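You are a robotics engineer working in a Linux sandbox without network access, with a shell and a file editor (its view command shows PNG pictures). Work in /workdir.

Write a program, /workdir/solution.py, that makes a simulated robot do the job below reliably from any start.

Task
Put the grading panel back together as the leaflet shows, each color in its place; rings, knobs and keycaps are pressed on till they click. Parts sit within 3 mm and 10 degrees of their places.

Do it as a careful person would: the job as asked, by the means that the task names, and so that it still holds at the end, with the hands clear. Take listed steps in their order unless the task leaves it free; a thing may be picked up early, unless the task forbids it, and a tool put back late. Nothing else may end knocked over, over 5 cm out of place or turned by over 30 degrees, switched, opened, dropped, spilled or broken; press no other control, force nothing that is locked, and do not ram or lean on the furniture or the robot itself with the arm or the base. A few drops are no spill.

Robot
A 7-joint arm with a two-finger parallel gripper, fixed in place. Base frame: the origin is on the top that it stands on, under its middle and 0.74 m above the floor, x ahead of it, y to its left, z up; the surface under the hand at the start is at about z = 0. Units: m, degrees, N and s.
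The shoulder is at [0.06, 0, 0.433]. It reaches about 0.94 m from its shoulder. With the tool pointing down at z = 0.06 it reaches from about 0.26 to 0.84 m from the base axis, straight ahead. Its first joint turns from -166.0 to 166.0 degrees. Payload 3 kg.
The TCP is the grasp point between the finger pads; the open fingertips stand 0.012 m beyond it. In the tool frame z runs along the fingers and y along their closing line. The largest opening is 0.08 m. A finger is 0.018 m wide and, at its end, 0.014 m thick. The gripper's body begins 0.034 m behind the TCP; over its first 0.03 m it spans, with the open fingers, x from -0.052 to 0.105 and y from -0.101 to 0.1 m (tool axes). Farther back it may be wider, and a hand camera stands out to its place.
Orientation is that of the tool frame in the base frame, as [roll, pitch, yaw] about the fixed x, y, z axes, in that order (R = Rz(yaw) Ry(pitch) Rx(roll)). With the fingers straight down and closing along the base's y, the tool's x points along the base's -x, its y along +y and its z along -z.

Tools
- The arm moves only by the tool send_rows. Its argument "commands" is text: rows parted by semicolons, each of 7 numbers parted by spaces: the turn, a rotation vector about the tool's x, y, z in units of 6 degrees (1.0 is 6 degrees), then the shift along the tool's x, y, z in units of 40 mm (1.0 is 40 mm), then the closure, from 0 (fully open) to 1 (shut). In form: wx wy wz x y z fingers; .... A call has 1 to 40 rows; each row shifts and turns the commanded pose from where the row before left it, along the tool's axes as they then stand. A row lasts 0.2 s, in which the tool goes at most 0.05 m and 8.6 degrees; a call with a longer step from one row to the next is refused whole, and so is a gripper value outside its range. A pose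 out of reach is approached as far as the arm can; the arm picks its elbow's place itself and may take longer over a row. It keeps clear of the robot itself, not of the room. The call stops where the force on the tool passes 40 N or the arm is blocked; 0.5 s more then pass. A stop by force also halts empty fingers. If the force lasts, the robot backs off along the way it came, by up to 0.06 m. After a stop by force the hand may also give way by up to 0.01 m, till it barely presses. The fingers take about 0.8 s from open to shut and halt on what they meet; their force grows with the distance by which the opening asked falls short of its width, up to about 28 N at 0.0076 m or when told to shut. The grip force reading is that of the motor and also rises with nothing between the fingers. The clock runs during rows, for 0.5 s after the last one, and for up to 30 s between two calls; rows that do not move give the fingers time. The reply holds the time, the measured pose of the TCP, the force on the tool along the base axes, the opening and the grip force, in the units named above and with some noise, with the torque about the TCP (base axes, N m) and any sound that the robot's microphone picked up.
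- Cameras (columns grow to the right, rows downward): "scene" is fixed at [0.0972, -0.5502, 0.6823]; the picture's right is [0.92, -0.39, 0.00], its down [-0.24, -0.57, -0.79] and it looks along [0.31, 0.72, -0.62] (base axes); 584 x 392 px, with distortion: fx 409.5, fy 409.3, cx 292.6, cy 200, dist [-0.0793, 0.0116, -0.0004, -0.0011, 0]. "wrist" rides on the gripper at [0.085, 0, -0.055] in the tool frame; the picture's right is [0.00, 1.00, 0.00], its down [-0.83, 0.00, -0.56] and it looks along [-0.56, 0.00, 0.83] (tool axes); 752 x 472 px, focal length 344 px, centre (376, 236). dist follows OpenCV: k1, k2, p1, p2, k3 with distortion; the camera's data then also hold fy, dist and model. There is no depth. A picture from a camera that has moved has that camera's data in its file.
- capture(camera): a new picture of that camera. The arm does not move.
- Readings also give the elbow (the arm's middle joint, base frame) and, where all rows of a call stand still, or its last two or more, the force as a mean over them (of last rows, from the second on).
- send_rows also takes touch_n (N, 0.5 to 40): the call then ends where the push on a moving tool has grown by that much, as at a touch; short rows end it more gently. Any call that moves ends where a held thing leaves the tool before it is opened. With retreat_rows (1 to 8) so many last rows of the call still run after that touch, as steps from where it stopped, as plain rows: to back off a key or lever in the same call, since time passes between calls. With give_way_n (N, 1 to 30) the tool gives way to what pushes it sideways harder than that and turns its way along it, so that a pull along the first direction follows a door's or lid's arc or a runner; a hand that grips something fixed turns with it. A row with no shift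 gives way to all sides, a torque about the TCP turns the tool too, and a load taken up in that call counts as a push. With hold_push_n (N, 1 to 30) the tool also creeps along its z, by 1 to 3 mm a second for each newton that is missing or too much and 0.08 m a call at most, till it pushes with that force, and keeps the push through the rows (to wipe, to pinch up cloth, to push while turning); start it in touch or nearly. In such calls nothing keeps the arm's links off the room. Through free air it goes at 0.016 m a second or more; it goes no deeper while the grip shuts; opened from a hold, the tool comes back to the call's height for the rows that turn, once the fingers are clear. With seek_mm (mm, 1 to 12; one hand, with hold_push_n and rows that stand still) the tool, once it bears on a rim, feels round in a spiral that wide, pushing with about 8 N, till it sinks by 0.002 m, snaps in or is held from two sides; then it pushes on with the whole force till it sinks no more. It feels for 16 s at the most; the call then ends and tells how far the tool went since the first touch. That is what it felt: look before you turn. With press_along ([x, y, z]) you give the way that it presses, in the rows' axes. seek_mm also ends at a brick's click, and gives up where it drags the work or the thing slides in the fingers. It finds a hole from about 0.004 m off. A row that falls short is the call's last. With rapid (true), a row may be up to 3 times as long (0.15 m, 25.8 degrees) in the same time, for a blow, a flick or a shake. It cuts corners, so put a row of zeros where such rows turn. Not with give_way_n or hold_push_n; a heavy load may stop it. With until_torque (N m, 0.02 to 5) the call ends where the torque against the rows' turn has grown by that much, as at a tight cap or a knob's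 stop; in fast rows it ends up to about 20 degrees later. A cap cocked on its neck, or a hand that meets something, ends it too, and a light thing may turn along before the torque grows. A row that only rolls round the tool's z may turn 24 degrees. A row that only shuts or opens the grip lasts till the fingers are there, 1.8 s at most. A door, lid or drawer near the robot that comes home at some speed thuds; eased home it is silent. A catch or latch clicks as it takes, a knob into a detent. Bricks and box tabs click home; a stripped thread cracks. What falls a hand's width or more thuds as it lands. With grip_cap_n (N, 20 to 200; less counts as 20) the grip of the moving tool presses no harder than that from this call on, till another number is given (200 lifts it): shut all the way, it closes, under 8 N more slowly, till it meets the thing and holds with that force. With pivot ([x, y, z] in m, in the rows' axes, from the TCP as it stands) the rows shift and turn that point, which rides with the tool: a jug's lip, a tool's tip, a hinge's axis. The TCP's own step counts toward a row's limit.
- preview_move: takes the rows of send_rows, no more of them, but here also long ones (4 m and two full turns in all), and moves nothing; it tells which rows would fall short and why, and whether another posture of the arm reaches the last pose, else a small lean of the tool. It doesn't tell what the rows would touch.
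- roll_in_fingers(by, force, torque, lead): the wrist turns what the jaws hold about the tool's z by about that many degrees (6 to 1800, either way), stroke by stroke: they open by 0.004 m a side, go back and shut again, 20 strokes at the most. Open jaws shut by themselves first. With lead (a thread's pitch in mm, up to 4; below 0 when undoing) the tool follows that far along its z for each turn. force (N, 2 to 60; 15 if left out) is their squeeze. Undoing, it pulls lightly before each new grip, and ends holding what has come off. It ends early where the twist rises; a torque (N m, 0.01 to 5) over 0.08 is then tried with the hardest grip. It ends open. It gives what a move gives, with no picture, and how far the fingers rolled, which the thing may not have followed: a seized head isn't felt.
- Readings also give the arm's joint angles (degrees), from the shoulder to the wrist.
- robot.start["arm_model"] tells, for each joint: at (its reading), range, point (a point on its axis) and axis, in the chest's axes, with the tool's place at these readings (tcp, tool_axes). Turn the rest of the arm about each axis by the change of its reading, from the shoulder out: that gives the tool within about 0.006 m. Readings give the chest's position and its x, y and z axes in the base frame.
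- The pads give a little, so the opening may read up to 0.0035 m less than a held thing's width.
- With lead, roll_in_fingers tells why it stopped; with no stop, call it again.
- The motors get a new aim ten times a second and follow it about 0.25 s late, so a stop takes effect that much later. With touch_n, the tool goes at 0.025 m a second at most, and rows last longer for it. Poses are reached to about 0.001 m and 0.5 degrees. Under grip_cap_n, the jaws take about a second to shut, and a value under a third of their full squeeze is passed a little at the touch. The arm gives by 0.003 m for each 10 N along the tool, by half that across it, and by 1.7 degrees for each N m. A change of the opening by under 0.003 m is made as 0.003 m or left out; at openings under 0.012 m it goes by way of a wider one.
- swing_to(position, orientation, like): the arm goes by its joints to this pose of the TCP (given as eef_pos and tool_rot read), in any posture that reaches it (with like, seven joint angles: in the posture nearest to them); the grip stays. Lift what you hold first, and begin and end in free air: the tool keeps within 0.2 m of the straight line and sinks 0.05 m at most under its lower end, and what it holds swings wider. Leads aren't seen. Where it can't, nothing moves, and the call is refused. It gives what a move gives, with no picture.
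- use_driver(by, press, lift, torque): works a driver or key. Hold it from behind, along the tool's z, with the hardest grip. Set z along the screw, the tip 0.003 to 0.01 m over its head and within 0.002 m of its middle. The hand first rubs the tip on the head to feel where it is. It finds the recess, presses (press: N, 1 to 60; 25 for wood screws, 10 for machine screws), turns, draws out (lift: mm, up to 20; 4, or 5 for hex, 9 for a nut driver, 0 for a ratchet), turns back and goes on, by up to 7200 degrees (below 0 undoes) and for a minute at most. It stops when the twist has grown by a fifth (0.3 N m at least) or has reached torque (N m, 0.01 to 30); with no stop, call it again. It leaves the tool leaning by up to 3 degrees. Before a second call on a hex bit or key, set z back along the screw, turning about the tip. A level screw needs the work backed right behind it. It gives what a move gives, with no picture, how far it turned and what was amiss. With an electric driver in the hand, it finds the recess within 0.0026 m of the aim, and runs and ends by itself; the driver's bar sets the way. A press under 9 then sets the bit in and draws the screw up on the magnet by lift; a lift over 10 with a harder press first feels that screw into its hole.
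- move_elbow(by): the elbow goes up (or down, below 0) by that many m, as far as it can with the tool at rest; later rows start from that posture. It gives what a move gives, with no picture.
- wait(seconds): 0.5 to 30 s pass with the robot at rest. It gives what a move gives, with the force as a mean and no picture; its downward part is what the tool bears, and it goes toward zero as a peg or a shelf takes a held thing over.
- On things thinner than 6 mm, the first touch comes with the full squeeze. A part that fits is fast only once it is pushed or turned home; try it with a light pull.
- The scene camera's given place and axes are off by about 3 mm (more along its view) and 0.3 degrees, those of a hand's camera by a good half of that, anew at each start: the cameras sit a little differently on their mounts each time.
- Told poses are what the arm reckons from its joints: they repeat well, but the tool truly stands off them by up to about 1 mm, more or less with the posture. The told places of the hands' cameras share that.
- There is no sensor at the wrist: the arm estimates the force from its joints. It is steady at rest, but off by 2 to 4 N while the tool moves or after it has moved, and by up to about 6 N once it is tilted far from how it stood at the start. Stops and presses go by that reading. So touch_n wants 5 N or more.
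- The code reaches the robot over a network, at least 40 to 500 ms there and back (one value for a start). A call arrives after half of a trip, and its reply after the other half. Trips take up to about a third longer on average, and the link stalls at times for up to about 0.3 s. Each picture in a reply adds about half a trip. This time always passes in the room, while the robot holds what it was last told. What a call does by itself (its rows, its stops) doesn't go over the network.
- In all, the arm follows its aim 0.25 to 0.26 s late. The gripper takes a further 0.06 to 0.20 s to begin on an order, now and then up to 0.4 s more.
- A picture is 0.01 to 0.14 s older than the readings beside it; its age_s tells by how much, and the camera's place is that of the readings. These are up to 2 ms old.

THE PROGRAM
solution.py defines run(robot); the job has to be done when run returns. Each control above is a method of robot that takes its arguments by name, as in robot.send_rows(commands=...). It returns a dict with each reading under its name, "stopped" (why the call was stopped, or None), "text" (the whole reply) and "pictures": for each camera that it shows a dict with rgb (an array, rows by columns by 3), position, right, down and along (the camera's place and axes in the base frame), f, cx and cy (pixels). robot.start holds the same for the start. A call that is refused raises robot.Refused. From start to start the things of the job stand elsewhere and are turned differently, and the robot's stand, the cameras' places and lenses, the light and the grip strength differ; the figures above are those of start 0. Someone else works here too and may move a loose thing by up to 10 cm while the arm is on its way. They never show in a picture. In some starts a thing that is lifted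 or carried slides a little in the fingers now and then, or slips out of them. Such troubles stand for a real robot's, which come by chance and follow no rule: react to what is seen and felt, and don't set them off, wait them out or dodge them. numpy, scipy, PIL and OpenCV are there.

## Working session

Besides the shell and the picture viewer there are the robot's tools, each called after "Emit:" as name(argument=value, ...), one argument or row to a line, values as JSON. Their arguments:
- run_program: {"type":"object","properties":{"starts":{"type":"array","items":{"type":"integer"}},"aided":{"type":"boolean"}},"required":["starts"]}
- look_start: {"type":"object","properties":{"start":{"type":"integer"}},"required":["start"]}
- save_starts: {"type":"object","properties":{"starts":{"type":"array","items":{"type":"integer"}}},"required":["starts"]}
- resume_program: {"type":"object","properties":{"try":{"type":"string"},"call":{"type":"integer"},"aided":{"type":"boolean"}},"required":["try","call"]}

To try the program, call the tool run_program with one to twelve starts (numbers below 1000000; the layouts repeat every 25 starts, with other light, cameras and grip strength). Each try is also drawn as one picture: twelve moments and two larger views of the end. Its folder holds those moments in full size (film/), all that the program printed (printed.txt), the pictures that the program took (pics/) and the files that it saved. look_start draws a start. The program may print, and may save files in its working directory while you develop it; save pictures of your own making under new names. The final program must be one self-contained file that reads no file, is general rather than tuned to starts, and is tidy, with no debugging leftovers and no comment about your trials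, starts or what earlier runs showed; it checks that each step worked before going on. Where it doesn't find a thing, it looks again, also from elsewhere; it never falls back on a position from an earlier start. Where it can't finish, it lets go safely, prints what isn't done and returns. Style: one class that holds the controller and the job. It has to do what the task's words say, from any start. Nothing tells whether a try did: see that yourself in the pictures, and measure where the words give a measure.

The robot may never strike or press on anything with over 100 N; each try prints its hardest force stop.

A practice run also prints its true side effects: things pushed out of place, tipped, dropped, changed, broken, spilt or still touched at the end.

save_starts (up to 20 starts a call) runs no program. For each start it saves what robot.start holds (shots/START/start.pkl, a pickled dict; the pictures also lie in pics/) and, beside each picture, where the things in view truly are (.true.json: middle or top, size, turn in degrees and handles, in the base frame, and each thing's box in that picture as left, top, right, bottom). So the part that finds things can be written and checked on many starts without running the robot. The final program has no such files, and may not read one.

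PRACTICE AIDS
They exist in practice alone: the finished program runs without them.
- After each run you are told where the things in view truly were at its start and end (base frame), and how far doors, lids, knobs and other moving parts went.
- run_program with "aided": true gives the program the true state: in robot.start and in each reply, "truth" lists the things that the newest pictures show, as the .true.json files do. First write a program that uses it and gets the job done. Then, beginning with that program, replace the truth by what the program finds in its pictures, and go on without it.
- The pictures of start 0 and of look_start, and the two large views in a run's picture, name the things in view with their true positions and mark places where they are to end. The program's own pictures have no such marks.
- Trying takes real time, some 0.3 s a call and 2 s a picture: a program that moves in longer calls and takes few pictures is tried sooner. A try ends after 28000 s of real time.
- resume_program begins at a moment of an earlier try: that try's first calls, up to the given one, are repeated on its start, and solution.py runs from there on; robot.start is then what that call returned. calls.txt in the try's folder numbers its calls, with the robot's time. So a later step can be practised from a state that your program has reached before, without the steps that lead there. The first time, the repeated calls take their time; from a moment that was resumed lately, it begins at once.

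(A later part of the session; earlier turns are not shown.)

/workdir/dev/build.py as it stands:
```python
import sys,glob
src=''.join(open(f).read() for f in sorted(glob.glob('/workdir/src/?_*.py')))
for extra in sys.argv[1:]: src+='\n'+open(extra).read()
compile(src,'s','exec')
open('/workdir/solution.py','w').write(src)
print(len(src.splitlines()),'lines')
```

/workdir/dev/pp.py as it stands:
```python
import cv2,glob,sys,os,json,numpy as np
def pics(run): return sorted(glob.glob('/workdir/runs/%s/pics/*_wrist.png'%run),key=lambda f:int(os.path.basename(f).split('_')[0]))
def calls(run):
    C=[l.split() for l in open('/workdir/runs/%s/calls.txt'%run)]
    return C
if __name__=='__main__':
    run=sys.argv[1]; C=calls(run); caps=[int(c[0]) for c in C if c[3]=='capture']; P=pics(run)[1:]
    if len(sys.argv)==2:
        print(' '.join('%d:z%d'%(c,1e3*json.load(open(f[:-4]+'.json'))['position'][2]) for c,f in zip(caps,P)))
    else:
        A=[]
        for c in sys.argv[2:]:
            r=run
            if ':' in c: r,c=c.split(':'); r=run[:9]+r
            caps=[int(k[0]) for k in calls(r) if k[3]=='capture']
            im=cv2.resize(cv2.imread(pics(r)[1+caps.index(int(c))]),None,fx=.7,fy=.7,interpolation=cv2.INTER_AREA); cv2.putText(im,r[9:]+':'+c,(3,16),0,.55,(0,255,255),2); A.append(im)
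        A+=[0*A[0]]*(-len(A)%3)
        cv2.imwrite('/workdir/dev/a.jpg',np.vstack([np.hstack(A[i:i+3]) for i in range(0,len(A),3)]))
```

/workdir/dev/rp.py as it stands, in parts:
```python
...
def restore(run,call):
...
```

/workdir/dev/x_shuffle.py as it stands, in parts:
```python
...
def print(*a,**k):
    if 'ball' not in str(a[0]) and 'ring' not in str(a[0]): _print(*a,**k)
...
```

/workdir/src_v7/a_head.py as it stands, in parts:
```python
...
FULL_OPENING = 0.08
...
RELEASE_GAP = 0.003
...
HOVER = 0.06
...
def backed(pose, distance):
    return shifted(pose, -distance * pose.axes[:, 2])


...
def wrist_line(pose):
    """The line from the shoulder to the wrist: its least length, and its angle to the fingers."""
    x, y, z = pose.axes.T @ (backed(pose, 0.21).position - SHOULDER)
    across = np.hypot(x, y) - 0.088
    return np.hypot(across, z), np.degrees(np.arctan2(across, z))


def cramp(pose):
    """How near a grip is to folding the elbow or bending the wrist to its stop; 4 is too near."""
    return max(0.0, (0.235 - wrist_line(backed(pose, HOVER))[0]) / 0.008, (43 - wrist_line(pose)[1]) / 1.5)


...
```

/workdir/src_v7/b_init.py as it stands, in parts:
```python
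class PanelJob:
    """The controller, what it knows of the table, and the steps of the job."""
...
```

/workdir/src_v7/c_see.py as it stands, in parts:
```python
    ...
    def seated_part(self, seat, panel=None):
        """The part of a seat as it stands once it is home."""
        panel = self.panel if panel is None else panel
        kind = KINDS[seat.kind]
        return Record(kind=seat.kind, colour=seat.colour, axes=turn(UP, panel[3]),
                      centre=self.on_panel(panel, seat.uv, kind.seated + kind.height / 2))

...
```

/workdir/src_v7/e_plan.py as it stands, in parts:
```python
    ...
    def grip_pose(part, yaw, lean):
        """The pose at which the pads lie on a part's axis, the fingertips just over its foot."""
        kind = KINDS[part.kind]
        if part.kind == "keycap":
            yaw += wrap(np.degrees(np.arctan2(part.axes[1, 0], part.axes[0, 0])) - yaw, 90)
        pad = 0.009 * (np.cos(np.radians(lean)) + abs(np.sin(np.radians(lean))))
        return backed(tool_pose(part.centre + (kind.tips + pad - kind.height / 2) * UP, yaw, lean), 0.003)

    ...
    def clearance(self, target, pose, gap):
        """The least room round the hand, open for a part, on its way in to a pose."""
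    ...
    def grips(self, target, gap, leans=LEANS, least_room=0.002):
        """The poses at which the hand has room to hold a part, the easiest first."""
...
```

Emit:
run_program(
  starts=[800,802,804,806,808,810,812,814,816,818,820,822],
)

```text
start 800: the program ran to its end; ended at 635 s after 418 calls; force stops 0; side effects: none; picture: runs/035_start800/film.png
truly, at the start (base frame, m): grading panel middle [0.342, 0.256, 0.019], turned 98.0 degrees; black trackball middle [0.295, 0.49, 0.022], turned 90.0 degrees; grey trackball middle [0.38, 0.49, 0.022], turned 90.0 degrees; white trackball middle [0.21, 0.49, 0.022], turned 90.0 degrees; trackball ring middle [0.217, 0.632, 0.011], turned -107.0 degrees; trackball ring middle [0.295, 0.59, 0.011], turned 90.0 degrees; trackball ring middle [0.38, 0.59, 0.011], turned 90.0 degrees; red knob middle [0.284, 0.019, 0.014], turned 90.0 degrees; green knob middle [0.283, -0.121, 0.014], turned 90.0 degrees; blue knob middle [0.334, -0.051, 0.014], turned 90.0 degrees; white knob middle [0.184, -0.05, 0.014], turned 90.0 degrees; white knob middle [0.234, -0.051, 0.014], turned 90.0 degrees; white knob middle [0.384, 0.019, 0.014], turned 90.0 degrees; yellow keycap middle [0.183, -0.12, 0.012], turned -99.0 degrees; yellow keycap middle [0.334, 0.019, 0.012], turned -90.0 degrees; teal keycap middle [0.234, 0.019, 0.012], turned -81.0 degrees
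truly, at the end (base frame, m): grading panel middle [0.34, 0.256, 0.019], turned 98.0 degrees; black trackball middle [0.399, 0.172, 0.029], turned 55.0 degrees; grey trackball middle [0.385, 0.263, 0.029], turned 74.0 degrees; white trackball middle [0.372, 0.354, 0.029], turned 60.0 degrees; trackball ring middle [0.386, 0.263, 0.033], turned -151.0 degrees; trackball ring middle [0.398, 0.172, 0.033], turned 90.0 degrees; trackball ring middle [0.373, 0.354, 0.033], turned 75.0 degrees; red knob middle [0.289, 0.133, 0.038], turned 120.0 degrees; green knob middle [0.282, 0.178, 0.038], turned 163.0 degrees; blue knob middle [0.276, 0.224, 0.038], turned 164.0 degrees; white knob middle [0.257, 0.361, 0.038], turned -135.0 degrees; white knob middle [0.263, 0.315, 0.038], turned 165.0 degrees; white knob middle [0.269, 0.269, 0.038], turned 150.0 degrees; yellow keycap middle [0.331, 0.172, 0.037], turned -172.0 degrees; yellow keycap middle [0.335, 0.139, 0.037], turned 8.0 degrees; teal keycap middle [0.322, 0.237, 0.037], turned 8.0 degrees

start 802: the program ran to its end; ended at 627 s after 407 calls; force stops 0; side effects: none; picture: runs/035_start802/film.png
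truly, at the start (base frame, m): grading panel middle [0.227, 0.36, 0.019], turned -160.0 degrees; black trackball middle [0.306, 0.576, 0.022], turned 91.0 degrees; grey trackball middle [0.391, 0.577, 0.022], turned 91.0 degrees; white trackball middle [0.221, 0.575, 0.022], turned 91.0 degrees; trackball ring middle [0.081, 0.599, 0.007], turned -3.0 degrees; trackball ring middle [0.305, 0.676, 0.011], turned 91.0 degrees; trackball ring middle [0.39, 0.677, 0.011], turned 91.0 degrees; red knob middle [0.283, 0.123, 0.014], turned 91.0 degrees; green knob middle [0.286, -0.017, 0.014], turned 91.0 degrees; blue knob middle [0.335, 0.054, 0.014], turned 91.0 degrees; white knob middle [0.185, 0.051, 0.014], turned 91.0 degrees; white knob middle [0.235, 0.052, 0.014], turned 91.0 degrees; white knob middle [0.383, 0.124, 0.014], turned 91.0 degrees; yellow keycap middle [0.186, -0.019, 0.012], turned -98.0 degrees; yellow keycap middle [0.333, 0.124, 0.012], turned -89.0 degrees; teal keycap middle [0.233, 0.122, 0.012], turned -80.0 degrees
truly, at the end (base frame, m): grading panel middle [0.227, 0.358, 0.019], turned -161.0 degrees; black trackball middle [0.298, 0.433, 0.029], turned 88.0 degrees; grey trackball middle [0.212, 0.402, 0.029], turned 97.0 degrees; white trackball middle [0.125, 0.372, 0.029], turned 91.0 degrees; trackball ring middle [0.125, 0.371, 0.033], turned -19.0 degrees; trackball ring middle [0.212, 0.402, 0.033], turned 106.0 degrees; trackball ring middle [0.298, 0.433, 0.033], turned 105.0 degrees; red knob middle [0.358, 0.333, 0.038], turned 109.0 degrees; green knob middle [0.315, 0.317, 0.038], turned 137.0 degrees; blue knob middle [0.271, 0.302, 0.038], turned 136.0 degrees; white knob middle [0.228, 0.287, 0.038], turned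 78.0 degrees; white knob middle [0.185, 0.271, 0.038], turned 136.0 degrees; white knob middle [0.141, 0.256, 0.038], turned 152.0 degrees; yellow keycap middle [0.343, 0.377, 0.037], turned -160.0 degrees; yellow keycap middle [0.312, 0.366, 0.037], turned -71.0 degrees; teal keycap middle [0.281, 0.355, 0.037], turned -70.0 degrees

start 804: the program ran to its end; ended at 583 s after 382 calls; force stops 0; side effects: none; picture: runs/035_start804/film.png
truly, at the start (base frame, m): grading panel middle [0.443, -0.303, 0.019], turned -73.0 degrees; black trackball middle [0.69, -0.295, 0.022], turned 0.0 degrees; grey trackball middle [0.69, -0.38, 0.022], turned 0.0 degrees; white trackball middle [0.69, -0.21, 0.022], turned 0.0 degrees; trackball ring middle [0.784, -0.081, 0.007], turned 107.0 degrees; trackball ring middle [0.79, -0.295, 0.011], turned 0.0 degrees; trackball ring middle [0.79, -0.38, 0.011], turned 0.0 degrees; red knob middle [0.234, -0.286, 0.014], turned 3.0 degrees; green knob middle [0.094, -0.293, 0.014], turned 3.0 degrees; blue knob middle [0.166, -0.339, 0.014], turned 3.0 degrees; white knob middle [0.159, -0.189, 0.014], turned 3.0 degrees; white knob middle [0.161, -0.239, 0.014], turned 3.0 degrees; white knob middle [0.239, -0.386, 0.014], turned 3.0 degrees; yellow keycap middle [0.089, -0.193, 0.012], turned 174.0 degrees; yellow keycap middle [0.236, -0.336, 0.012], turned -177.0 degrees; teal keycap middle [0.231, -0.236, 0.012], turned -168.0 degrees
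truly, at the end (base frame, m): grading panel middle [0.441, -0.303, 0.019], turned -73.0 degrees; black trackball middle [0.371, -0.228, 0.029], turned -11.0 degrees; grey trackball middle [0.398, -0.316, 0.029], turned -13.0 degrees; white trackball middle [0.424, -0.404, 0.029], turned -31.0 degrees; trackball ring middle [0.37, -0.228, 0.033], turned 76.0 degrees; trackball ring middle [0.397, -0.316, 0.033], turned -150.0 degrees; trackball ring middle [0.424, -0.404, 0.033], turned -164.0 degrees; red knob middle [0.473, -0.173, 0.038], turned 33.0 degrees; green knob middle [0.486, -0.217, 0.038], turned 63.0 degrees; blue knob middle [0.5, -0.261, 0.038], turned 48.0 degrees; white knob middle [0.54, -0.393, 0.038], turned -13.0 degrees; white knob middle [0.526, -0.349, 0.038], turned 33.0 degrees; white knob middle [0.513, -0.305, 0.038], turned 33.0 degrees; yellow keycap middle [0.437, -0.218, 0.037], turned 17.0 degrees; yellow keycap middle [0.428, -0.186, 0.037], turned -163.0 degrees; teal keycap middle [0.457, -0.281, 0.037], turned -163.0 degrees

start 806: the program ran to its end; ended at 699 s after 404 calls; force stops 0; side effects: none; picture: runs/035_start806/film.png
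truly, at the start (base frame, m): grading panel middle [0.244, 0.371, 0.019], turned 176.0 degrees; black trackball middle [0.283, 0.608, 0.022], turned 73.0 degrees; grey trackball middle [0.364, 0.583, 0.022], turned 73.0 degrees; white trackball middle [0.202, 0.632, 0.022], turned 73.0 degrees; trackball ring middle [0.082, 0.682, 0.007], turned -24.0 degrees; trackball ring middle [0.312, 0.703, 0.011], turned 73.0 degrees; trackball ring middle [0.393, 0.679, 0.011], turned 73.0 degrees; red knob middle [0.285, 0.168, 0.014], turned 91.0 degrees; green knob middle [0.289, 0.029, 0.014], turned 91.0 degrees; blue knob middle [0.337, 0.1, 0.014], turned 91.0 degrees; white knob middle [0.237, 0.097, 0.014], turned 91.0 degrees; white knob middle [0.385, 0.171, 0.014], turned 91.0 degrees; yellow keycap middle [0.335, 0.17, 0.012], turned -89.0 degrees; teal keycap middle [0.235, 0.167, 0.012], turned -80.0 degrees; teal keycap middle [0.387, 0.101, 0.012], turned -98.0 degrees; orange keycap middle [0.339, 0.03, 0.012], turned -80.0 degrees
truly, at the end (base frame, m): grading panel middle [0.244, 0.37, 0.019], turned 176.0 degrees; black trackball middle [0.339, 0.41, 0.029], turned 59.0 degrees; grey trackball middle [0.247, 0.416, 0.029], turned 75.0 degrees; white trackball middle [0.156, 0.423, 0.029], turned 73.0 degrees; trackball ring middle [0.156, 0.423, 0.033], turned -38.0 degrees; trackball ring middle [0.247, 0.416, 0.033], turned 104.0 degrees; trackball ring middle [0.339, 0.41, 0.033], turned 88.0 degrees; red knob middle [0.354, 0.294, 0.038], turned 109.0 degrees; green knob middle [0.308, 0.298, 0.038], turned 147.0 degrees; blue knob middle [0.262, 0.301, 0.038], turned 136.0 degrees; white knob middle [0.216, 0.304, 0.038], turned 121.0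 degrees; white knob middle [0.171, 0.307, 0.038], turned 107.0 degrees; white knob middle [0.125, 0.31, 0.038], turned -74.0 degrees; yellow keycap middle [0.358, 0.341, 0.037], turned 177.0 degrees; yellow keycap middle [0.325, 0.344, 0.037], turned -94.0 degrees; teal keycap middle [0.292, 0.346, 0.037], turned 86.0 degrees

start 808: the program ran to its end; ended at 655 s after 429 calls; force stops 0; side effects: none; picture: runs/035_start808/film.png
truly, at the start (base frame, m): grading panel middle [0.227, 0.386, 0.019], turned 171.0 degrees; black trackball middle [0.293, 0.597, 0.022], turned 92.0 degrees; grey trackball middle [0.378, 0.6, 0.022], turned 92.0 degrees; white trackball middle [0.208, 0.595, 0.022], turned 92.0 degrees; trackball ring middle [0.187, 0.702, 0.011], turned 92.0 degrees; trackball ring middle [0.29, 0.697, 0.011], turned 92.0 degrees; trackball ring middle [0.375, 0.7, 0.011], turned 92.0 degrees; red knob middle [0.284, 0.135, 0.014], turned 93.0 degrees; green knob middle [0.291, -0.005, 0.014], turned 93.0 degrees; blue knob middle [0.337, 0.067, 0.014], turned 93.0 degrees; white knob middle [0.188, 0.06, 0.014], turned 93.0 degrees; white knob middle [0.238, 0.062, 0.014], turned 93.0 degrees; white knob middle [0.384, 0.14, 0.014], turned 93.0 degrees; yellow keycap middle [0.334, 0.137, 0.012], turned -87.0 degrees; teal keycap middle [0.234, 0.132, 0.012], turned -78.0 degrees; teal keycap middle [0.387, 0.07, 0.012], turned -96.0 degrees
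truly, at the end (base frame, m): grading panel middle [0.227, 0.385, 0.019], turned 172.0 degrees; black trackball middle [0.325, 0.418, 0.029], turned 78.0 degrees; grey trackball middle [0.234, 0.431, 0.029], turned 106.0 degrees; white trackball middle [0.143, 0.444, 0.029], turned 90.0 degrees; trackball ring middle [0.143, 0.444, 0.033], turned 152.0 degrees; trackball ring middle [0.234, 0.431, 0.033], turned 107.0 degrees; trackball ring middle [0.325, 0.417, 0.033], turned -14.0 degrees; red knob middle [0.331, 0.301, 0.038], turned 93.0 degrees; green knob middle [0.285, 0.308, 0.038], turned 138.0 degrees; blue knob middle [0.24, 0.315, 0.038], turned 138.0 degrees; white knob middle [0.194, 0.321, 0.038], turned 59.0 degrees; white knob middle [0.149, 0.328, 0.038], turned 122.0 degrees; white knob middle [0.103, 0.335, 0.038], turned 138.0 degrees; yellow keycap middle [0.338, 0.348, 0.037], turned 171.0 degrees; yellow keycap middle [0.306, 0.352, 0.037], turned -99.0 degrees; teal keycap middle [0.273, 0.357, 0.037], turned 82.0 degrees

start 810: the program ran to its end; ended at 567 s after 383 calls; force stops 0; side effects: none; picture: runs/035_start810/film.png
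truly, at the start (base frame, m): grading panel middle [0.401, -0.276, 0.019], turned 179.0 degrees; black trackball middle [0.639, -0.294, 0.022], turned -2.0 degrees; grey trackball middle [0.636, -0.378, 0.022], turned -2.0 degrees; white trackball middle [0.642, -0.209, 0.022], turned -2.0 degrees; trackball ring middle [0.665, -0.048, 0.007], turned -6.0 degrees; trackball ring middle [0.739, -0.297, 0.011], turned -2.0 degrees; trackball ring middle [0.736, -0.382, 0.011], turned -2.0 degrees; red knob middle [0.175, -0.295, 0.014], turned 0.0 degrees; green knob middle [0.035, -0.295, 0.014], turned 0.0 degrees; blue knob middle [0.105, -0.345, 0.014], turned 0.0 degrees; white knob middle [0.105, -0.195, 0.014], turned 0.0 degrees; white knob middle [0.105, -0.245, 0.014], turned 0.0 degrees; white knob middle [0.175, -0.395, 0.014], turned 0.0 degrees; yellow keycap middle [0.035, -0.195, 0.012], turned 171.0 degrees; yellow keycap middle [0.175, -0.345, 0.012], turned 180.0 degrees; teal keycap middle [0.175, -0.245, 0.012], turned -171.0 degrees
truly, at the end (base frame, m): grading panel middle [0.4, -0.276, 0.019], turned 179.0 degrees; black trackball middle [0.493, -0.232, 0.029], turned -24.0 degrees; grey trackball middle [0.402, -0.23, 0.029], turned -2.0 degrees; white trackball middle [0.31, -0.229, 0.029], turned -26.0 degrees; trackball ring middle [0.309, -0.229, 0.033], turned -60.0 degrees; trackball ring middle [0.401, -0.23, 0.033], turned 15.0 degrees; trackball ring middle [0.493, -0.232, 0.033], turned -123.0 degrees; red knob middle [0.514, -0.346, 0.038], turned 45.0 degrees; green knob middle [0.468, -0.345, 0.038], turned 45.0 degrees; blue knob middle [0.422, -0.345, 0.038], turned 45.0 degrees; white knob middle [0.376, -0.344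, 0.038], turned 0.0 degrees; white knob middle [0.33, -0.343, 0.038], turned 30.0 degrees; white knob middle [0.284, -0.343, 0.038], turned 14.0 degrees; yellow keycap middle [0.516, -0.299, 0.037], turned -91.0 degrees; yellow keycap middle [0.483, -0.299, 0.037], turned 179.0 degrees; teal keycap middle [0.45, -0.298, 0.037], turned -90.0 degrees

start 812: the program ran to its end; ended at 584 s after 396 calls; force stops 0; side effects: none; picture: runs/035_start812/film.png
truly, at the start (base frame, m): grading panel middle [0.356, -0.011, 0.019], turned 149.0 degrees; black trackball middle [0.551, 0.121, 0.022], turned 45.0 degrees; grey trackball middle [0.611, 0.062, 0.022], turned 45.0 degrees; white trackball middle [0.49, 0.181, 0.022], turned 45.0 degrees; trackball ring middle [0.469, 0.325, 0.007], turned 48.0 degrees; trackball ring middle [0.621, 0.193, 0.011], turned 45.0 degrees; trackball ring middle [0.682, 0.133, 0.011], turned 45.0 degrees; red knob middle [0.242, -0.183, 0.014], turned 41.0 degrees; green knob middle [0.137, -0.275, 0.014], turned 41.0 degrees; blue knob middle [0.222, -0.267, 0.014], turned 41.0 degrees; white knob middle [0.123, -0.154, 0.014], turned 41.0 degrees; white knob middle [0.156, -0.192, 0.014], turned 41.0 degrees; white knob middle [0.308, -0.258, 0.014], turned 41.0 degrees; yellow keycap middle [0.071, -0.2, 0.012], turned -148.0 degrees; yellow keycap middle [0.275, -0.221, 0.012], turned -139.0 degrees; teal keycap middle [0.209, -0.145, 0.012], turned -130.0 degrees
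truly, at the end (base frame, m): grading panel middle [0.356, -0.008, 0.019], turned 148.0 degrees; black trackball middle [0.459, -0.018, 0.029], turned 25.0 degrees; grey trackball middle [0.381, 0.03, 0.029], turned 49.0 degrees; white trackball middle [0.302, 0.079, 0.029], turned 30.0 degrees; trackball ring middle [0.302, 0.079, 0.033], turned 18.0 degrees; trackball ring middle [0.381, 0.031, 0.033], turned 30.0 degrees; trackball ring middle [0.459, -0.017, 0.033], turned 30.0 degrees; red knob middle [0.419, -0.127, 0.038], turned 86.0 degrees; green knob middle [0.38, -0.102, 0.038], turned 100.0 degrees; blue knob middle [0.341, -0.078, 0.038], turned 86.0 degrees; white knob middle [0.301, -0.054, 0.038], turned 86.0 degrees; white knob middle [0.262, -0.03, 0.038], turned 55.0 degrees; white knob middle [0.223, -0.006, 0.038], turned 86.0 degrees; yellow keycap middle [0.444, -0.087, 0.037], turned -122.0 degrees; yellow keycap middle [0.416, -0.069, 0.037], turned -121.0 degrees; teal keycap middle [0.388, -0.052, 0.037], turned -122.0 degrees

start 814: the program ran to its end; ended at 706 s after 393 calls; force stops 0; side effects: none; picture: runs/035_start814/film.png
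truly, at the start (base frame, m): grading panel middle [0.294, 0.406, 0.019], turned 159.0 degrees; black trackball middle [0.295, 0.64, 0.022], turned 90.0 degrees; grey trackball middle [0.38, 0.64, 0.022], turned 90.0 degrees; white trackball middle [0.21, 0.64, 0.022], turned 90.0 degrees; trackball ring middle [0.097, 0.694, 0.007], turned -20.0 degrees; trackball ring middle [0.295, 0.74, 0.011], turned 90.0 degrees; trackball ring middle [0.38, 0.74, 0.011], turned 90.0 degrees; red knob middle [0.292, 0.194, 0.014], turned 88.0 degrees; green knob middle [0.286, 0.054, 0.014], turned 88.0 degrees; blue knob middle [0.339, 0.122, 0.014], turned 88.0 degrees; white knob middle [0.189, 0.128, 0.014], turned 88.0 degrees; white knob middle [0.239, 0.126, 0.014], turned 88.0 degrees; white knob middle [0.392, 0.19, 0.014], turned 88.0 degrees; yellow keycap middle [0.186, 0.058, 0.012], turned -101.0 degrees; yellow keycap middle [0.342, 0.192, 0.012], turned -92.0 degrees; teal keycap middle [0.242, 0.196, 0.012], turned -83.0 degrees
truly, at the end (base frame, m): grading panel middle [0.294, 0.406, 0.019], turned 159.0 degrees; black trackball middle [0.396, 0.416, 0.029], turned 61.0 degrees; grey trackball middle [0.31, 0.449, 0.029], turned 90.0 degrees; white trackball middle [0.225, 0.482, 0.029], turned 89.0 degrees; trackball ring middle [0.224, 0.482, 0.033], turned -31.0 degrees; trackball ring middle [0.31, 0.448, 0.033], turned -45.0 degrees; trackball ring middle [0.396, 0.415, 0.033], turned -75.0 degrees; red knob middle [0.377, 0.301, 0.038], turned 73.0 degrees; green knob middle [0.334, 0.317, 0.038], turned 102.0 degrees; blue knob middle [0.291, 0.334, 0.038], turned 118.0 degrees; white knob middle [0.248, 0.35, 0.038], turned -152.0 degrees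; white knob middle [0.162, 0.384, 0.038], turned 147.0 degrees; white knob middle [0.205, 0.367, 0.038], turned 139.0 degrees; yellow keycap middle [0.394, 0.344, 0.037], turned 159.0 degrees; yellow keycap middle [0.363, 0.356, 0.037], turned -111.0 degrees; teal keycap middle [0.332, 0.368, 0.037], turned 69.0 degrees

start 816: the program ran to its end; ended at 639 s after 380 calls; force stops 0; side effects: none; picture: runs/035_start816/film.png
truly, at the start (base frame, m): grading panel middle [0.468, 0.16, 0.019], turned -35.0 degrees; black trackball middle [0.681, 0.283, 0.022], turned 42.0 degrees; grey trackball middle [0.738, 0.22, 0.022], turned 42.0 degrees; white trackball middle [0.624, 0.346, 0.022], turned 42.0 degrees; trackball ring middle [0.698, 0.413, 0.011], turned 42.0 degrees; trackball ring middle [0.755, 0.35, 0.011], turned 42.0 degrees; trackball ring middle [0.812, 0.287, 0.011], turned 42.0 degrees; red knob middle [0.395, -0.034, 0.014], turned 43.0 degrees; green knob middle [0.292, -0.129, 0.014], turned 43.0 degrees; blue knob middle [0.377, -0.118, 0.014], turned 43.0 degrees; white knob middle [0.275, -0.008, 0.014], turned 43.0 degrees; white knob middle [0.309, -0.045, 0.014], turned 43.0 degrees; white knob middle [0.463, -0.107, 0.014], turned 43.0 degrees; yellow keycap middle [0.224, -0.055, 0.012], turned -146.0 degrees; yellow keycap middle [0.429, -0.071, 0.012], turned -137.0 degrees; teal keycap middle [0.361, 0.003, 0.012], turned -128.0 degrees
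truly, at the end (base frame, m): grading panel middle [0.464, 0.158, 0.019], turned -34.0 degrees; black trackball middle [0.362, 0.172, 0.029], turned 47.0 degrees; grey trackball middle [0.439, 0.121, 0.029], turned 44.0 degrees; white trackball middle [0.514, 0.069, 0.029], turned 26.0 degrees; trackball ring middle [0.362, 0.172, 0.033], turned 74.0 degrees; trackball ring middle [0.438, 0.12, 0.033], turned -89.0 degrees; trackball ring middle [0.515, 0.069, 0.033], turned -107.0 degrees; red knob middle [0.407, 0.279, 0.038], turned 88.0 degrees; green knob middle [0.445, 0.253, 0.038], turned 88.0 degrees; blue knob middle [0.483, 0.228, 0.038], turned 74.0 degrees; white knob middle [0.597, 0.15, 0.038], turned 58.0 degrees; white knob middle [0.559, 0.176, 0.038], turned 74.0 degrees; white knob middle [0.521, 0.202, 0.038], turned 74.0 degrees; yellow keycap middle [0.407, 0.222, 0.037], turned -34.0 degrees; yellow keycap middle [0.38, 0.24, 0.037], turned -123.0 degrees; teal keycap middle [0.462, 0.185, 0.037], turned -124.0 degrees

start 818: the program ran to its end; ended at 677 s after 408 calls; force stops 0; side effects: none; picture: runs/035_start818/film.png
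truly, at the start (base frame, m): grading panel middle [0.363, -0.003, 0.019], turned -128.0 degrees; black trackball middle [0.555, 0.138, 0.022], turned 45.0 degrees; grey trackball middle [0.615, 0.078, 0.022], turned 45.0 degrees; white trackball middle [0.495, 0.198, 0.022], turned 45.0 degrees; trackball ring middle [0.626, 0.208, 0.011], turned 45.0 degrees; trackball ring middle [0.686, 0.148, 0.011], turned 45.0 degrees; red knob middle [0.227, -0.185, 0.014], turned 44.0 degrees; green knob middle [0.126, -0.282, 0.014], turned 44.0 degrees; blue knob middle [0.211, -0.27, 0.014], turned 44.0 degrees; white knob middle [0.107, -0.161, 0.014], turned 44.0 degrees; white knob middle [0.142, -0.197, 0.014], turned 44.0 degrees; white knob middle [0.296, -0.258, 0.014], turned 44.0 degrees; yellow keycap middle [0.057, -0.21, 0.012], turned -145.0 degrees; yellow keycap middle [0.261, -0.221, 0.012], turned -136.0 degrees; teal keycap middle [0.192, -0.149, 0.012], turned -127.0 degrees; teal keycap middle [0.245, -0.306, 0.012], turned -145.0 degrees
truly, at the end (base frame, m): grading panel middle [0.362, -0.003, 0.019], turned -128.0 degrees; black trackball middle [0.383, 0.098, 0.029], turned 41.0 degrees; grey trackball middle [0.326, 0.026, 0.029], turned 30.0 degrees; white trackball middle [0.27, -0.047, 0.029], turned 1.0 degrees; trackball ring middle [0.269, -0.047, 0.033], turned 60.0 degrees; trackball ring middle [0.326, 0.025, 0.033], turned 60.0 degrees; trackball ring middle [0.383, 0.098, 0.033], turned 75.0 degrees; red knob middle [0.487, 0.045, 0.038], turned 104.0 degrees; green knob middle [0.458, 0.009, 0.038], turned 120.0 degrees; blue knob middle [0.43, -0.027, 0.038], turned 103.0 degrees; white knob middle [0.402, -0.063, 0.038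], turned 133.0 degrees; white knob middle [0.373, -0.099, 0.038], turned 64.0 degrees; white knob middle [0.345, -0.135, 0.038], turned 59.0 degrees; yellow keycap middle [0.45, 0.075, 0.037], turned -38.0 degrees; yellow keycap middle [0.43, 0.049, 0.037], turned -38.0 degrees; teal keycap middle [0.409, 0.023, 0.037], turned 142.0 degrees

start 820: the program ran to its end; ended at 635 s after 436 calls; force stops 0; side effects: none; picture: runs/035_start820/film.png
truly, at the start (base frame, m): grading panel middle [0.218, 0.321, 0.019], turned -165.0 degrees; black trackball middle [0.308, 0.536, 0.022], turned 90.0 degrees; grey trackball middle [0.393, 0.535, 0.022], turned 90.0 degrees; white trackball middle [0.223, 0.536, 0.022], turned 90.0 degrees; trackball ring middle [0.309, 0.636, 0.011], turned 90.0 degrees; trackball ring middle [0.394, 0.635, 0.011], turned 90.0 degrees; red knob middle [0.288, 0.123, 0.014], turned 90.0 degrees; green knob middle [0.289, -0.017, 0.014], turned 90.0 degrees; blue knob middle [0.338, 0.054, 0.014], turned 90.0 degrees; white knob middle [0.188, 0.053, 0.014], turned 90.0 degrees; white knob middle [0.238, 0.053, 0.014], turned 90.0 degrees; white knob middle [0.388, 0.124, 0.014], turned 90.0 degrees; yellow keycap middle [0.189, -0.017, 0.012], turned -99.0 degrees; yellow keycap middle [0.338, 0.124, 0.012], turned -90.0 degrees; teal keycap middle [0.238, 0.123, 0.012], turned -81.0 degrees; teal keycap middle [0.388, 0.054, 0.012], turned -99.0 degrees
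truly, at the end (base frame, m): grading panel middle [0.218, 0.319, 0.019], turned -165.0 degrees; black trackball middle [0.295, 0.387, 0.029], turned 89.0 degrees; grey trackball middle [0.206, 0.364, 0.029], turned 104.0 degrees; white trackball middle [0.117, 0.34, 0.029], turned 90.0 degrees; trackball ring middle [0.117, 0.34, 0.033], turned -61.0 degrees; trackball ring middle [0.206, 0.363, 0.033], turned 120.0 degrees; trackball ring middle [0.295, 0.387, 0.033], turned 89.0 degrees; red knob middle [0.346, 0.282, 0.038], turned 106.0 degrees; green knob middle [0.302, 0.27, 0.038], turned 135.0 degrees; blue knob middle [0.257, 0.259, 0.038], turned 135.0 degrees; white knob middle [0.188, 0.053, 0.014], turned 90.0 degrees; white knob middle [0.213, 0.247, 0.038], turned 120.0 degrees; white knob middle [0.168, 0.236, 0.038], turned 62.0 degrees; yellow keycap middle [0.335, 0.328, 0.037], turned -165.0 degrees; yellow keycap middle [0.303, 0.319, 0.037], turned -75.0 degrees; teal keycap middle [0.271, 0.311, 0.037], turned -76.0 degrees
white knob: a pose was out of reach
white knob: the seat is out of reach
white knob: the seat is out of reach
white knob: the seat is out of reach
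white knob: the seat is out of reach
white knob: the part is no longer where it was seen
white knob: the seat is out of reach
white knob: the seat is out of reach
white knob: the seat is out of reach
white knob: the seat is out of reach
white knob: the seat is out of reach
white knob: the seat is out of reach
white knob: the seat is out of reach
white knob: the seat is out of reach
white knob: the seat is out of reach
white knob: the seat is out of reach
white knob: the seat is out of reach
white knob: the seat is out of reach
Not done: one white knob is not on its seat.

start 822: the program ran to its end; ended at 767 s after 431 calls; force stops 1, the hardest at 40 N; side effects: none; picture: runs/035_start822/film.png
truly, at the start (base frame, m): grading panel middle [0.279, 0.401, 0.019], turned -88.0 degrees; black trackball middle [0.295, 0.64, 0.022], turned 90.0 degrees; grey trackball middle [0.38, 0.64, 0.022], turned 90.0 degrees; white trackball middle [0.21, 0.64, 0.022], turned 90.0 degrees; trackball ring middle [0.091, 0.677, 0.007], turned 24.0 degrees; trackball ring middle [0.295, 0.74, 0.011], turned 90.0 degrees; trackball ring middle [0.38, 0.74, 0.011], turned 90.0 degrees; red knob middle [0.29, 0.179, 0.014], turned 86.0 degrees; green knob middle [0.282, 0.039, 0.014], turned 86.0 degrees; blue knob middle [0.336, 0.106, 0.014], turned 86.0 degrees; white knob middle [0.186, 0.115, 0.014], turned 86.0 degrees; white knob middle [0.236, 0.112, 0.014], turned 86.0 degrees; white knob middle [0.39, 0.172, 0.014], turned 86.0 degrees; yellow keycap middle [0.182, 0.045, 0.012], turned -103.0 degrees; yellow keycap middle [0.34, 0.175, 0.012], turned -94.0 degrees; teal keycap middle [0.241, 0.182, 0.012], turned -85.0 degrees
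truly, at the end (base frame, m): grading panel middle [0.28, 0.4, 0.019], turned -88.0 degrees; black trackball middle [0.231, 0.49, 0.029], turned 90.0 degrees; grey trackball middle [0.234, 0.399, 0.029], turned 86.0 degrees; white trackball middle [0.237, 0.306, 0.029], turned 75.0 degrees; trackball ring middle [0.237, 0.307, 0.033], turned -7.0 degrees; trackball ring middle [0.234, 0.399, 0.033], turned -44.0 degrees; trackball ring middle [0.231, 0.49, 0.033], turned -46.0 degrees; red knob middle [0.344, 0.517, 0.038], turned 101.0 degrees; green knob middle [0.346, 0.471, 0.038], turned 131.0 degrees; blue knob middle [0.347, 0.425, 0.038], turned 129.0 degrees; white knob middle [0.349, 0.379, 0.038], turned 131.0 degrees; white knob middle [0.35, 0.333, 0.038], turned 102.0 degrees; white knob middle [0.352, 0.287, 0.038], turned 104.0 degrees; yellow keycap middle [0.297, 0.516, 0.037], turned -88.0 degrees; yellow keycap middle [0.299, 0.483, 0.037], turned 2.0 degrees; teal keycap middle [0.3, 0.45, 0.037], turned -178.0 degrees
silver ring: the part did not click
```

```bash
cd /workdir && cat > dev/t52.py <<'EOF'
import sys; sys.path.insert(0,'/workdir/dev')
from rp import *
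J,v,s=restore('031_start705',60); J.parts=[]
for dy in (.321,.319,.316):
    J.panel=np.array([.218,dy,0,-165.])
    for seat in J.seats: seat.done=seat.kind in('ball','ring') or seat.colour in('red','green','blue')
    seat=J.steps[3][2]; t=J.seated_part(seat); print('seat',(t.centre*1e3).round(1),'grips',[(round(p.twist),p.lean,round(p.cost,1)) for p in J.grips(t,RELEASE_GAP)])
    if dy==.319:
      for lean in (20,28,36,44,48,52,56,60):
        row=[]
        for yaw in range(0,360,15):
            p=J.grip_pose(t,yaw,lean); r=J.clearance(t,p,RELEASE_GAP)
            if 80<p.twist<375 and r>-.006 and cramp(p)<9: row.append('%d:r%.0f c%.1f(%.0f,%.0f)'%(p.twist,r*1e3,cramp(p),wrist_line(backed(p,HOVER))[0]*1e3,wrist_line(p)[1]))
        print(lean,row)
EOF
python3 dev/t52.py; grep -l "panel True \[21[78]\.[0-9]*, 3[12]" runs/*/log.txt | while read f; do echo $f; sed -n '/FILL knob white (0.11475/,/FILL/p' $f | grep -E "FILL|-- put|fall short" | cut -c1-200 | head -6; done; python3 dev/pp.py 035_start820
```

```text
seat [124.5 226.5  38.5] grips [(191, 36, np.float64(6.4)), (190, 44, np.float64(7.4)), (190, 48, np.float64(8.0)), (192, 20, np.float64(8.0)), (191, 28, np.float64(8.7)), (189, 52, np.float64(9.7)), (189, 56, np.float64(10.4))]
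seat [124.5 224.5  38.5] grips [(190, 44, np.float64(7.5))]
20 ['180:r-3 c0.0(264,75)', '192:r0 c0.0(262,74)']
28 ['170:r-5 c0.0(300,86)', '180:r-3 c0.0(303,86)', '191:r1 c0.0(300,86)']
36 ['170:r-5 c0.0(340,96)', '180:r-1 c0.0(342,97)', '190:r2 c0.0(339,96)']
44 ['161:r-5 c0.0(369,103)', '171:r-3 c0.0(379,105)', '180:r-1 c0.0(382,106)', '190:r2 c0.0(378,105)']
48 ['162:r-5 c0.0(388,107)', '171:r-2 c0.0(399,109)', '180:r-0 c0.0(402,110)', '189:r2 c0.0(398,109)', '198:r-4 c0.0(386,106)']
52 ['162:r-5 c0.0(407,111)', '171:r-2 c0.0(418,113)', '180:r0 c0.0(422,114)', '189:r1 c0.0(417,113)', '198:r-1 c0.0(405,110)']
56 ['154:r-6 c0.0(407,111)', '163:r-5 c0.0(426,115)', '171:r-1 c0.0(438,117)', '180:r1 c0.0(441,118)', '189:r2 c0.0(437,117)', '198:r-0 c0.0(424,114)']
60 ['154:r-5 c0.0(426,115)', '163:r-4 c0.0(445,118)', '172:r-1 c0.0(457,121)', '180:r-3 c0.0(460,121)', '189:r-2 c0.0(455,120)', '197:r-3 c0.0(443,118)']
seat [124.5 221.5  38.5] grips []
runs/014_start70/log.txt
=== FILL knob white (0.11475, 0.06705) [125.3, 226.2, 38.3]
=== FILL knob white (0.06885000000000001, 0.06705) [169.4, 238.9, 38.8]
=== FILL knob white (0.11475, 0.06705) [124.7, 227.1, 38.6]
=== FILL keycap teal (-0.01648, 0.0201) [239.4, 306.2, 37.1]
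=== FILL knob white (0.11475, 0.06705) [124.2, 227.5, 38.3]
runs/015_start120/log.txt
=== FILL knob white (0.11475, 0.06705) [123.7, 225.2, 38.7]
-- put pose [117.8, 246.1, 48.6] yaw 255 twist 179 lean 20
=== FILL knob white (0.06885000000000001, 0.06705) [163.1, 253.2, 38.2]
runs/015_start95/log.txt
=== FILL knob white (0.11475, 0.06705) [125.3, 226.4, 38.6]
-- put pose [119.0, 250.0, 48.8] yaw 255 twist 179 lean 20
=== FILL knob white (0.06885000000000001, 0.06705) [163.6, 256.8, 38.7]
runs/016_start145/log.txt
=== FILL knob white (0.11475, 0.06705) [124.1, 224.6, 38.5]
-- put pose [124.1, 226.7, 48.9] yaw 270 twist 190 lean 44
=== FILL knob white (0.06885000000000001, 0.06705) [168.4, 235.9, 38.4]
runs/016_start170/log.txt
=== FILL knob white (0.11475, 0.06705) [125.0, 225.4, 38.1]
-- put pose [125.0, 227.5, 48.5] yaw 270 twist 190 lean 44
=== FILL knob white (0.06885000000000001, 0.06705) [168.0, 236.8, 38.4]
4:z261 7:z260 10:z261 13:z260 17:z425 19:z425 21:z425 23:z392 25:z393 29:z143 31:z83 36:z146 41:z160 45:z143 47:z83 52:z146 58:z160 62:z142 64:z82 69:z146 74:z158 78:z135 80:z75 86:z154 96:z135 98:z75 104:z152 114:z135 116:z75 122:z153 131:z135 133:z75 138:z156 149:z152 151:z93 157:z173 166:z135 168:z75 173:z155 183:z166 185:z117 191:z191 195:z411 198:z166 205:z422 207:z422 209:z422 211:z422 215:z152 218:z421 222:z152 224:z93 229:z173 240:z160 242:z104 249:z182 257:z426 259:z426 261:z426 263:z426 265:z426 267:z426 271:z133 273:z73 278:z155 289:z158 291:z102 297:z179 306:z134 308:z74 313:z154 323:z161 325:z120 331:z161 339:z133 341:z73 346:z154 356:z149 358:z91 363:z170 373:z163 380:z186 389:z135 391:z74 396:z154 407:z161 409:z109 415:z186 424:z426 426:z426 428:z426 430:z426 432:z426 434:z426
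```

```bash
cd /workdir && grep -n -i -E "def .*(shove|shift|slide|draw|push|pull|drag)" src_v*/*.py runs/015_start120/solution.py | cut -c1-140; sed -n '/FILL knob white (0.11475/,/-- put/p' runs/015_start120/log.txt | grep -v -E "capture|note|preview [0-9]+ ok" | sed -E "s/ J \[[^]]*\]//" | cut -c1-190 | head -24; echo; sed -n '/FILL knob white (0.11475/,/FILL/p' runs/016_start145/log.txt | grep -E "preview" | grep -v " ok" | cut -c1-300 | head -3
```

```text
src_v1/a_head.py:122:def shifted(pose, by):
src_v1/c_see.py:68:    def panel_drawing(self, pitch):
src_v1/c_see.py:89:    def match_drawing(self, view, middle, span, yaws, pitch):
src_v2/a_head.py:129:def shifted(pose, by):
src_v2/c_see.py:68:    def panel_drawing(self, pitch):
src_v2/c_see.py:89:    def match_drawing(self, view, middle, span, yaws, pitch):
src_v2/f_job.py:149:    def draw_panel_out(self, seat):
src_v3/a_head.py:129:def shifted(pose, by):
src_v3/c_see.py:68:    def panel_drawing(self, pitch):
src_v3/c_see.py:89:    def match_drawing(self, view, middle, span, yaws, pitch):
src_v3/f_job.py:141:    def draw_panel_out(self, seat):
src_v4/a_head.py:136:def shifted(pose, by):
src_v4/c_see.py:68:    def panel_drawing(self, pitch):
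src_v4/c_see.py:89:    def match_drawing(self, view, middle, span, yaws, pitch):
src_v5/a_head.py:136:def shifted(pose, by):
src_v5/c_see.py:68:    def panel_drawing(self, pitch):
src_v5/c_see.py:89:    def match_drawing(self, view, middle, span, yaws, pitch):
src_v6/a_head.py:138:def shifted(pose, by):
src_v6/c_see.py:68:    def panel_drawing(self, pitch):
src_v6/c_see.py:89:    def match_drawing(self, view, middle, span, yaws, pitch):
src_v7/a_head.py:141:def shifted(pose, by):
src_v7/c_see.py:68:    def panel_drawing(self, pitch):
src_v7/c_see.py:89:    def match_drawing(self, view, middle, span, yaws, pitch):
runs/015_start120/solution.py:129:def shifted(pose, by):
runs/015_start120/solution.py:414:    def panel_drawing(self, pitch):
runs/015_start120/solution.py:435:    def match_drawing(self, view, middle, span, yaws, pitch):
runs/015_start120/solution.py:1160:    def draw_panel_out(self, seat):
=== FILL knob white (0.11475, 0.06705) [123.7, 225.2, 38.7]
!! draw panel
185 send_rows 10 {} t 239.4 [115.8, 341.5, 104.0] [-179.9, 0.0, -105.0] F [2.0, 1.5, 2.1] op 0.0716 0.1  
   panel True [217.42, 319.25, -0.18, 194.88]
187 send_rows 3 {'touch_n': 10} t 242.7 [115.8, 341.3, 43.4] [-179.9, 0.0, -105.0] F [0.5, 3.0, 2.0] op 0.0716 0.1  
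188 send_rows 1 {} t 244.2 [116.8, 341.2, 43.6] [-179.9, 0.0, -105.2] F [1.3, 2.1, 1.5] op 0.056 39.2  
189 send_rows 29 {} t 250.5 [125.3, 375.2, 47.9] [180.0, -0.6, -105.0] F [-4.4, -13.6, 20.2] op 0.0555 36.2  {'heard': 'pop'}
190 send_rows 1 {} t 252.4 [125.0, 374.7, 48.1] [180.0, -0.6, -105.0] F [1.1, 2.0, 2.1] op 0.0616 0.1  
191 send_rows 3 {} t 253.5 [127.0, 380.0, 103.1] [-180.0, -0.1, -105.1] F [0.0, 2.5, 0.7] op 0.0616 0.0  
!! refind panel
193 send_rows 7 {} t 255.5 [210.4, 304.7, 189.9] [179.7, -11.9, -115.9] F [1.6, 2.4, 1.3] op 0.0616 0.0  
   TRUTH new grading panel [0.22, 0.333, 0.019] -170.0 0
   TRUTH new black trackball [0.302, 0.394, 0.029] 72.0 10
   TRUTH new grey trackball [0.212, 0.378, 0.029] 102.0 17
   TRUTH new white trackball [0.121, 0.363, 0.029] 80.0 9
   panel False [217.42, 319.25, -0.18, 194.88]
   panel True [218.84, 331.14, 0.27, 190.03]
-- pick knob white [386.0, 122.7, 13.5] pose [387.0, 123.0, 23.4] yaw 195 twist 175 lean 20
197 send_rows 12 {} t 260.2 [407.0, 128.6, 79.0] [-179.9, -20.1, -164.9] F [1.8, 2.1, 1.4] op 0.0325 0.1  
199 send_rows 3 {'touch_n': 10} t 263.6 [388.1, 124.0, 22.8] [180.0, -20.0, -164.9] F [2.6, 2.3, 2.0] op 0.0325 0.0  
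201 send_rows 1 {} t 264.9 [388.2, 124.1, 22.9] [180.0, -20.0, -164.9] F [2.4, 2.4, 2.0] op 0.0169 39.2  
202 send_rows 4 {} t 266.2 [407.3, 129.6, 79.7] [180.0, -20.0, -164.9] F [2.3, 2.3, 0.5] op 0.0169 39.2  
   held [-1.39, -0.0, 9.21] hover [386.6, 123.4, 13.5] q 0.88 close [386.5, 123.2, 13.8] q 0.73 L [1.57, 1.5, 1.56, 1.6, 1.55, 1.55]
204 send_rows 11 {} t 269.0 [120.4, 257.5, 101.5] [179.8, -19.9, -104.8] F [1.5, 1.1, 0.9] op 0.0169 39.5  
```

```bash
cd /workdir && sed -n 184,197p runs/035_start820/calls.txt | tr '\n' ';'; cat > dev/x_res.py <<'EOF'
_init0=PanelJob.__init__
def _init1(self,robot):
    _init0(self,robot)
    for s in self.seats: s.done = s.kind in('ball','ring') or s.colour in('red','green','blue')
    self.closure=1-self.state['opening']/FULL_OPENING
    self.panel=np.array([.218,.319,0,-165.])
PanelJob.__init__=_init1
PanelJob.search_table=lambda *a:None
PanelJob.ready=lambda J,seat: seat is J.steps[3][2] and not seat.done
_sv=PanelJob.survey
PanelJob.survey=lambda J,seats,a:_sv(J,[J.steps[3][2]],np.array([.3,.1,0]))
PATIENCE=330
EOF
cat > dev/x_quiet.py <<'EOF'
_print0=print
def print(*a,**k):
    if 'file' in k or not str(a[0]).startswith('Not done'): _print0(*a,**k)
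EOF
python3 dev/build.py dev/x_res.py dev/x_log.py dev/x_quiet.py; python3 dev/pp.py 035_start820 191 195 198
```

```text
184 277.3 s send_rows;185 277.4 s capture;186 278.5 s send_rows;187 279.7 s send_rows;188 281.1 s send_rows;189 281.8 s preview_move;190 284.6 s send_rows;191 284.7 s capture;192 285.7 s send_rows;193 288.3 s send_rows;194 290.5 s swing_to;195 290.6 s capture;196 291.5 s preview_move;197 294.5 s send_rows;1491 lines
```

Emit:
resume_program(
  try="035_start820",
  call=183,
)

```text
start 820: the program ran to its end; ended at 338 s after 35 calls; force stops 0; side effects: none; picture: runs/036_start820/film.png
truly, at the start (base frame, m): grading panel middle [0.218, 0.321, 0.019], turned -165.0 degrees; black trackball middle [0.308, 0.536, 0.022], turned 90.0 degrees; grey trackball middle [0.393, 0.535, 0.022], turned 90.0 degrees; white trackball middle [0.223, 0.536, 0.022], turned 90.0 degrees; trackball ring middle [0.309, 0.636, 0.011], turned 90.0 degrees; trackball ring middle [0.394, 0.635, 0.011], turned 90.0 degrees; red knob middle [0.288, 0.123, 0.014], turned 90.0 degrees; green knob middle [0.289, -0.017, 0.014], turned 90.0 degrees; blue knob middle [0.338, 0.054, 0.014], turned 90.0 degrees; white knob middle [0.188, 0.053, 0.014], turned 90.0 degrees; white knob middle [0.238, 0.053, 0.014], turned 90.0 degrees; white knob middle [0.388, 0.124, 0.014], turned 90.0 degrees; yellow keycap middle [0.189, -0.017, 0.012], turned -99.0 degrees; yellow keycap middle [0.338, 0.124, 0.012], turned -90.0 degrees; teal keycap middle [0.238, 0.123, 0.012], turned -81.0 degrees; teal keycap middle [0.388, 0.054, 0.012], turned -99.0 degrees
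truly, at the end (base frame, m): grading panel middle [0.218, 0.321, 0.019], turned -165.0 degrees; black trackball middle [0.296, 0.389, 0.029], turned 89.0 degrees; grey trackball middle [0.206, 0.365, 0.029], turned 104.0 degrees; white trackball middle [0.118, 0.342, 0.029], turned 90.0 degrees; trackball ring middle [0.117, 0.342, 0.033], turned -61.0 degrees; trackball ring middle [0.206, 0.365, 0.033], turned 120.0 degrees; trackball ring middle [0.295, 0.388, 0.033], turned 89.0 degrees; red knob middle [0.346, 0.284, 0.038], turned 106.0 degrees; green knob middle [0.302, 0.272, 0.038], turned 135.0 degrees; blue knob middle [0.257, 0.261, 0.038], turned 135.0 degrees; white knob middle [0.188, 0.053, 0.014], turned 90.0 degrees; white knob middle [0.124, 0.226, 0.038], turned 166.0 degrees; white knob middle [0.388, 0.124, 0.014], turned 90.0 degrees; yellow keycap middle [0.189, -0.017, 0.012], turned -99.0 degrees; yellow keycap middle [0.338, 0.124, 0.012], turned -90.0 degrees; teal keycap middle [0.238, 0.123, 0.012], turned -81.0 degrees
calls 35 pics 8 real 53 s
```

```bash
cd /workdir && sed -n '/FILL/,$p' runs/036_start820/log.txt | grep -v -E "capture|note|preview [0-9]+ ok" | cut -c1-290 | head -22
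```

```text
=== FILL knob white (0.11475, 0.06705) [123.7, 224.8, 38.9]
-- pick knob white [238.2, 52.9, 13.5] pose [239.9, 53.4, 24.0] yaw 195 twist 179 lean 36 rough 14 cost 3.6
17 send_rows 38 {} t 307.4 [272.3, 62.7, 72.0] [179.6, -36.0, -164.9] F [-0.2, 1.9, -0.8] op 0.032 0.0 J [32, 27, -11, 157, 15, 33, -10]  
19 send_rows 7 {'touch_n': 10} t 311.8 [240.0, 52.5, 23.4] [179.7, -36.1, -164.9] F [-0.4, 1.2, 0.0] op 0.032 0.1 J [27, 37, -5, 157, 20, 22, -14]  
21 send_rows 1 {} t 313.1 [240.0, 52.6, 23.3] [-179.8, -36.3, -165.2] F [-0.3, 1.3, -0.3] op 0.017 27.2 J [28, 37, -5, 156, 20, 23, -13]  
22 send_rows 4 {} t 314.5 [273.6, 61.4, 71.6] [-179.8, -36.1, -165.2] F [-0.7, 2.4, -1.2] op 0.017 26.7 J [32, 27, -11, 156, 15, 33, -10]  
   held [-4.32, -0.0, 9.65] hover [237.9, 51.8, 13.5] q 0.97 close [238.0, 51.6, 13.0] q 0.87 regrip False L [1.5, 1.45, 1.48]
24 send_rows 17 {} t 319.1 [124.3, 247.5, 97.1] [-180.0, -35.9, -90.1] F [0.9, 1.5, -0.3] op 0.017 26.9 J [69, 22, 6, 153, -15, 40, 2]  
   panel True [217.53, 318.53, 0.13, -165.28]
-- put pose [123.7, 226.5, 49.4] yaw 270 twist 190 lean 36
26 send_rows 2 {} t 320.4 [123.9, 227.6, 65.8] [-180.0, -35.9, -90.1] F [0.1, 1.3, 0.5] op 0.017 26.5 J [72, 28, 3, 154, -17, 33, 3]  
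27 send_rows 2 {} t 321.4 [123.5, 226.7, 65.6] [-180.0, -35.9, -90.1] F [-0.1, 1.2, 0.5] op 0.017 26.8 J [72, 28, 3, 154, -17, 33, 3]  
28 send_rows 15 {'touch_n': 6} t 324.7 [123.7, 226.9, 49.2] [180.0, -35.8, -90.1] F [0.4, 4.9, -0.7] op 0.017 27.3 J [72, 31, 2, 153, -18, 31, 4] stopped in row 13: the force on the tool changed by as much as was asked; the commanded pose now lies on the r 
29 send_rows 5 {'hold_push_n': 20, 'press_along': [-0.58, -0.0, 0.81], 'seek_mm': 4} t 330.9 [123.6, 227.6, 47.5] [179.6, -36.8, -89.7] F [0.7, 2.0, 1.2] op 0.017 26.4 J [72, 32, 2, 152, -18, 32, 4] stopped in row 5: it sank and bears again, or is held from two sides; the commanded pose is
30 send_rows 1 {} t 332.4 [123.6, 227.6, 47.5] [179.6, -36.8, -89.7] F [0.1, 1.1, 0.5] op 0.024 0.0 J [72, 32, 2, 152, -18, 32, 4]  
31 send_rows 3 {} t 333.6 [123.9, 263.5, 95.2] [179.6, -36.7, -89.7] F [0.5, 1.5, -0.1] op 0.024 0.0 J [70, 24, 6, 150, -14, 42, 1]  
   done True
32 send_rows 8 {} t 335.9 [159.0, 408.8, 330.1] [179.8, -0.2, -94.1] F [0.2, 0.7, 0.0] op 0.024 0.1 J [65, -13, 11, 149, 3, 43, -12]  
33 swing_to 1 {'position': [0.22, 0.31, 0.33], 'orientation': [-180.0, -19.89, -116.32], 'like': [63.68, 0.0, 0.0, 140.0, 0.0, 60.0, 0.0]} t 337.2 [215.4, 313.7, 329.6] [179.9, -19.8, -116.5] F [0.6, 1.4, 0.0] op 0.024 0.0 J [61, -14, 2, 147, 0, 66, 0]  
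34 swing_to 1 {'position': [0.22, 0.31, 0.33], 'orientation': [-180.0, -19.89, -116.32], 'like': [63.68, 0.0, 0.0, 140.0, 0.0, 60.0, 0.0]} t 338.0 [215.3, 313.9, 329.7] [180.0, -19.9, -116.4] F [0.5, 1.4, 0.1] op 0.024 0.0 J [61, -14, 2, 147, 0, 66, 0]  
PRINT calls 35 pics 8 real 53 s
```

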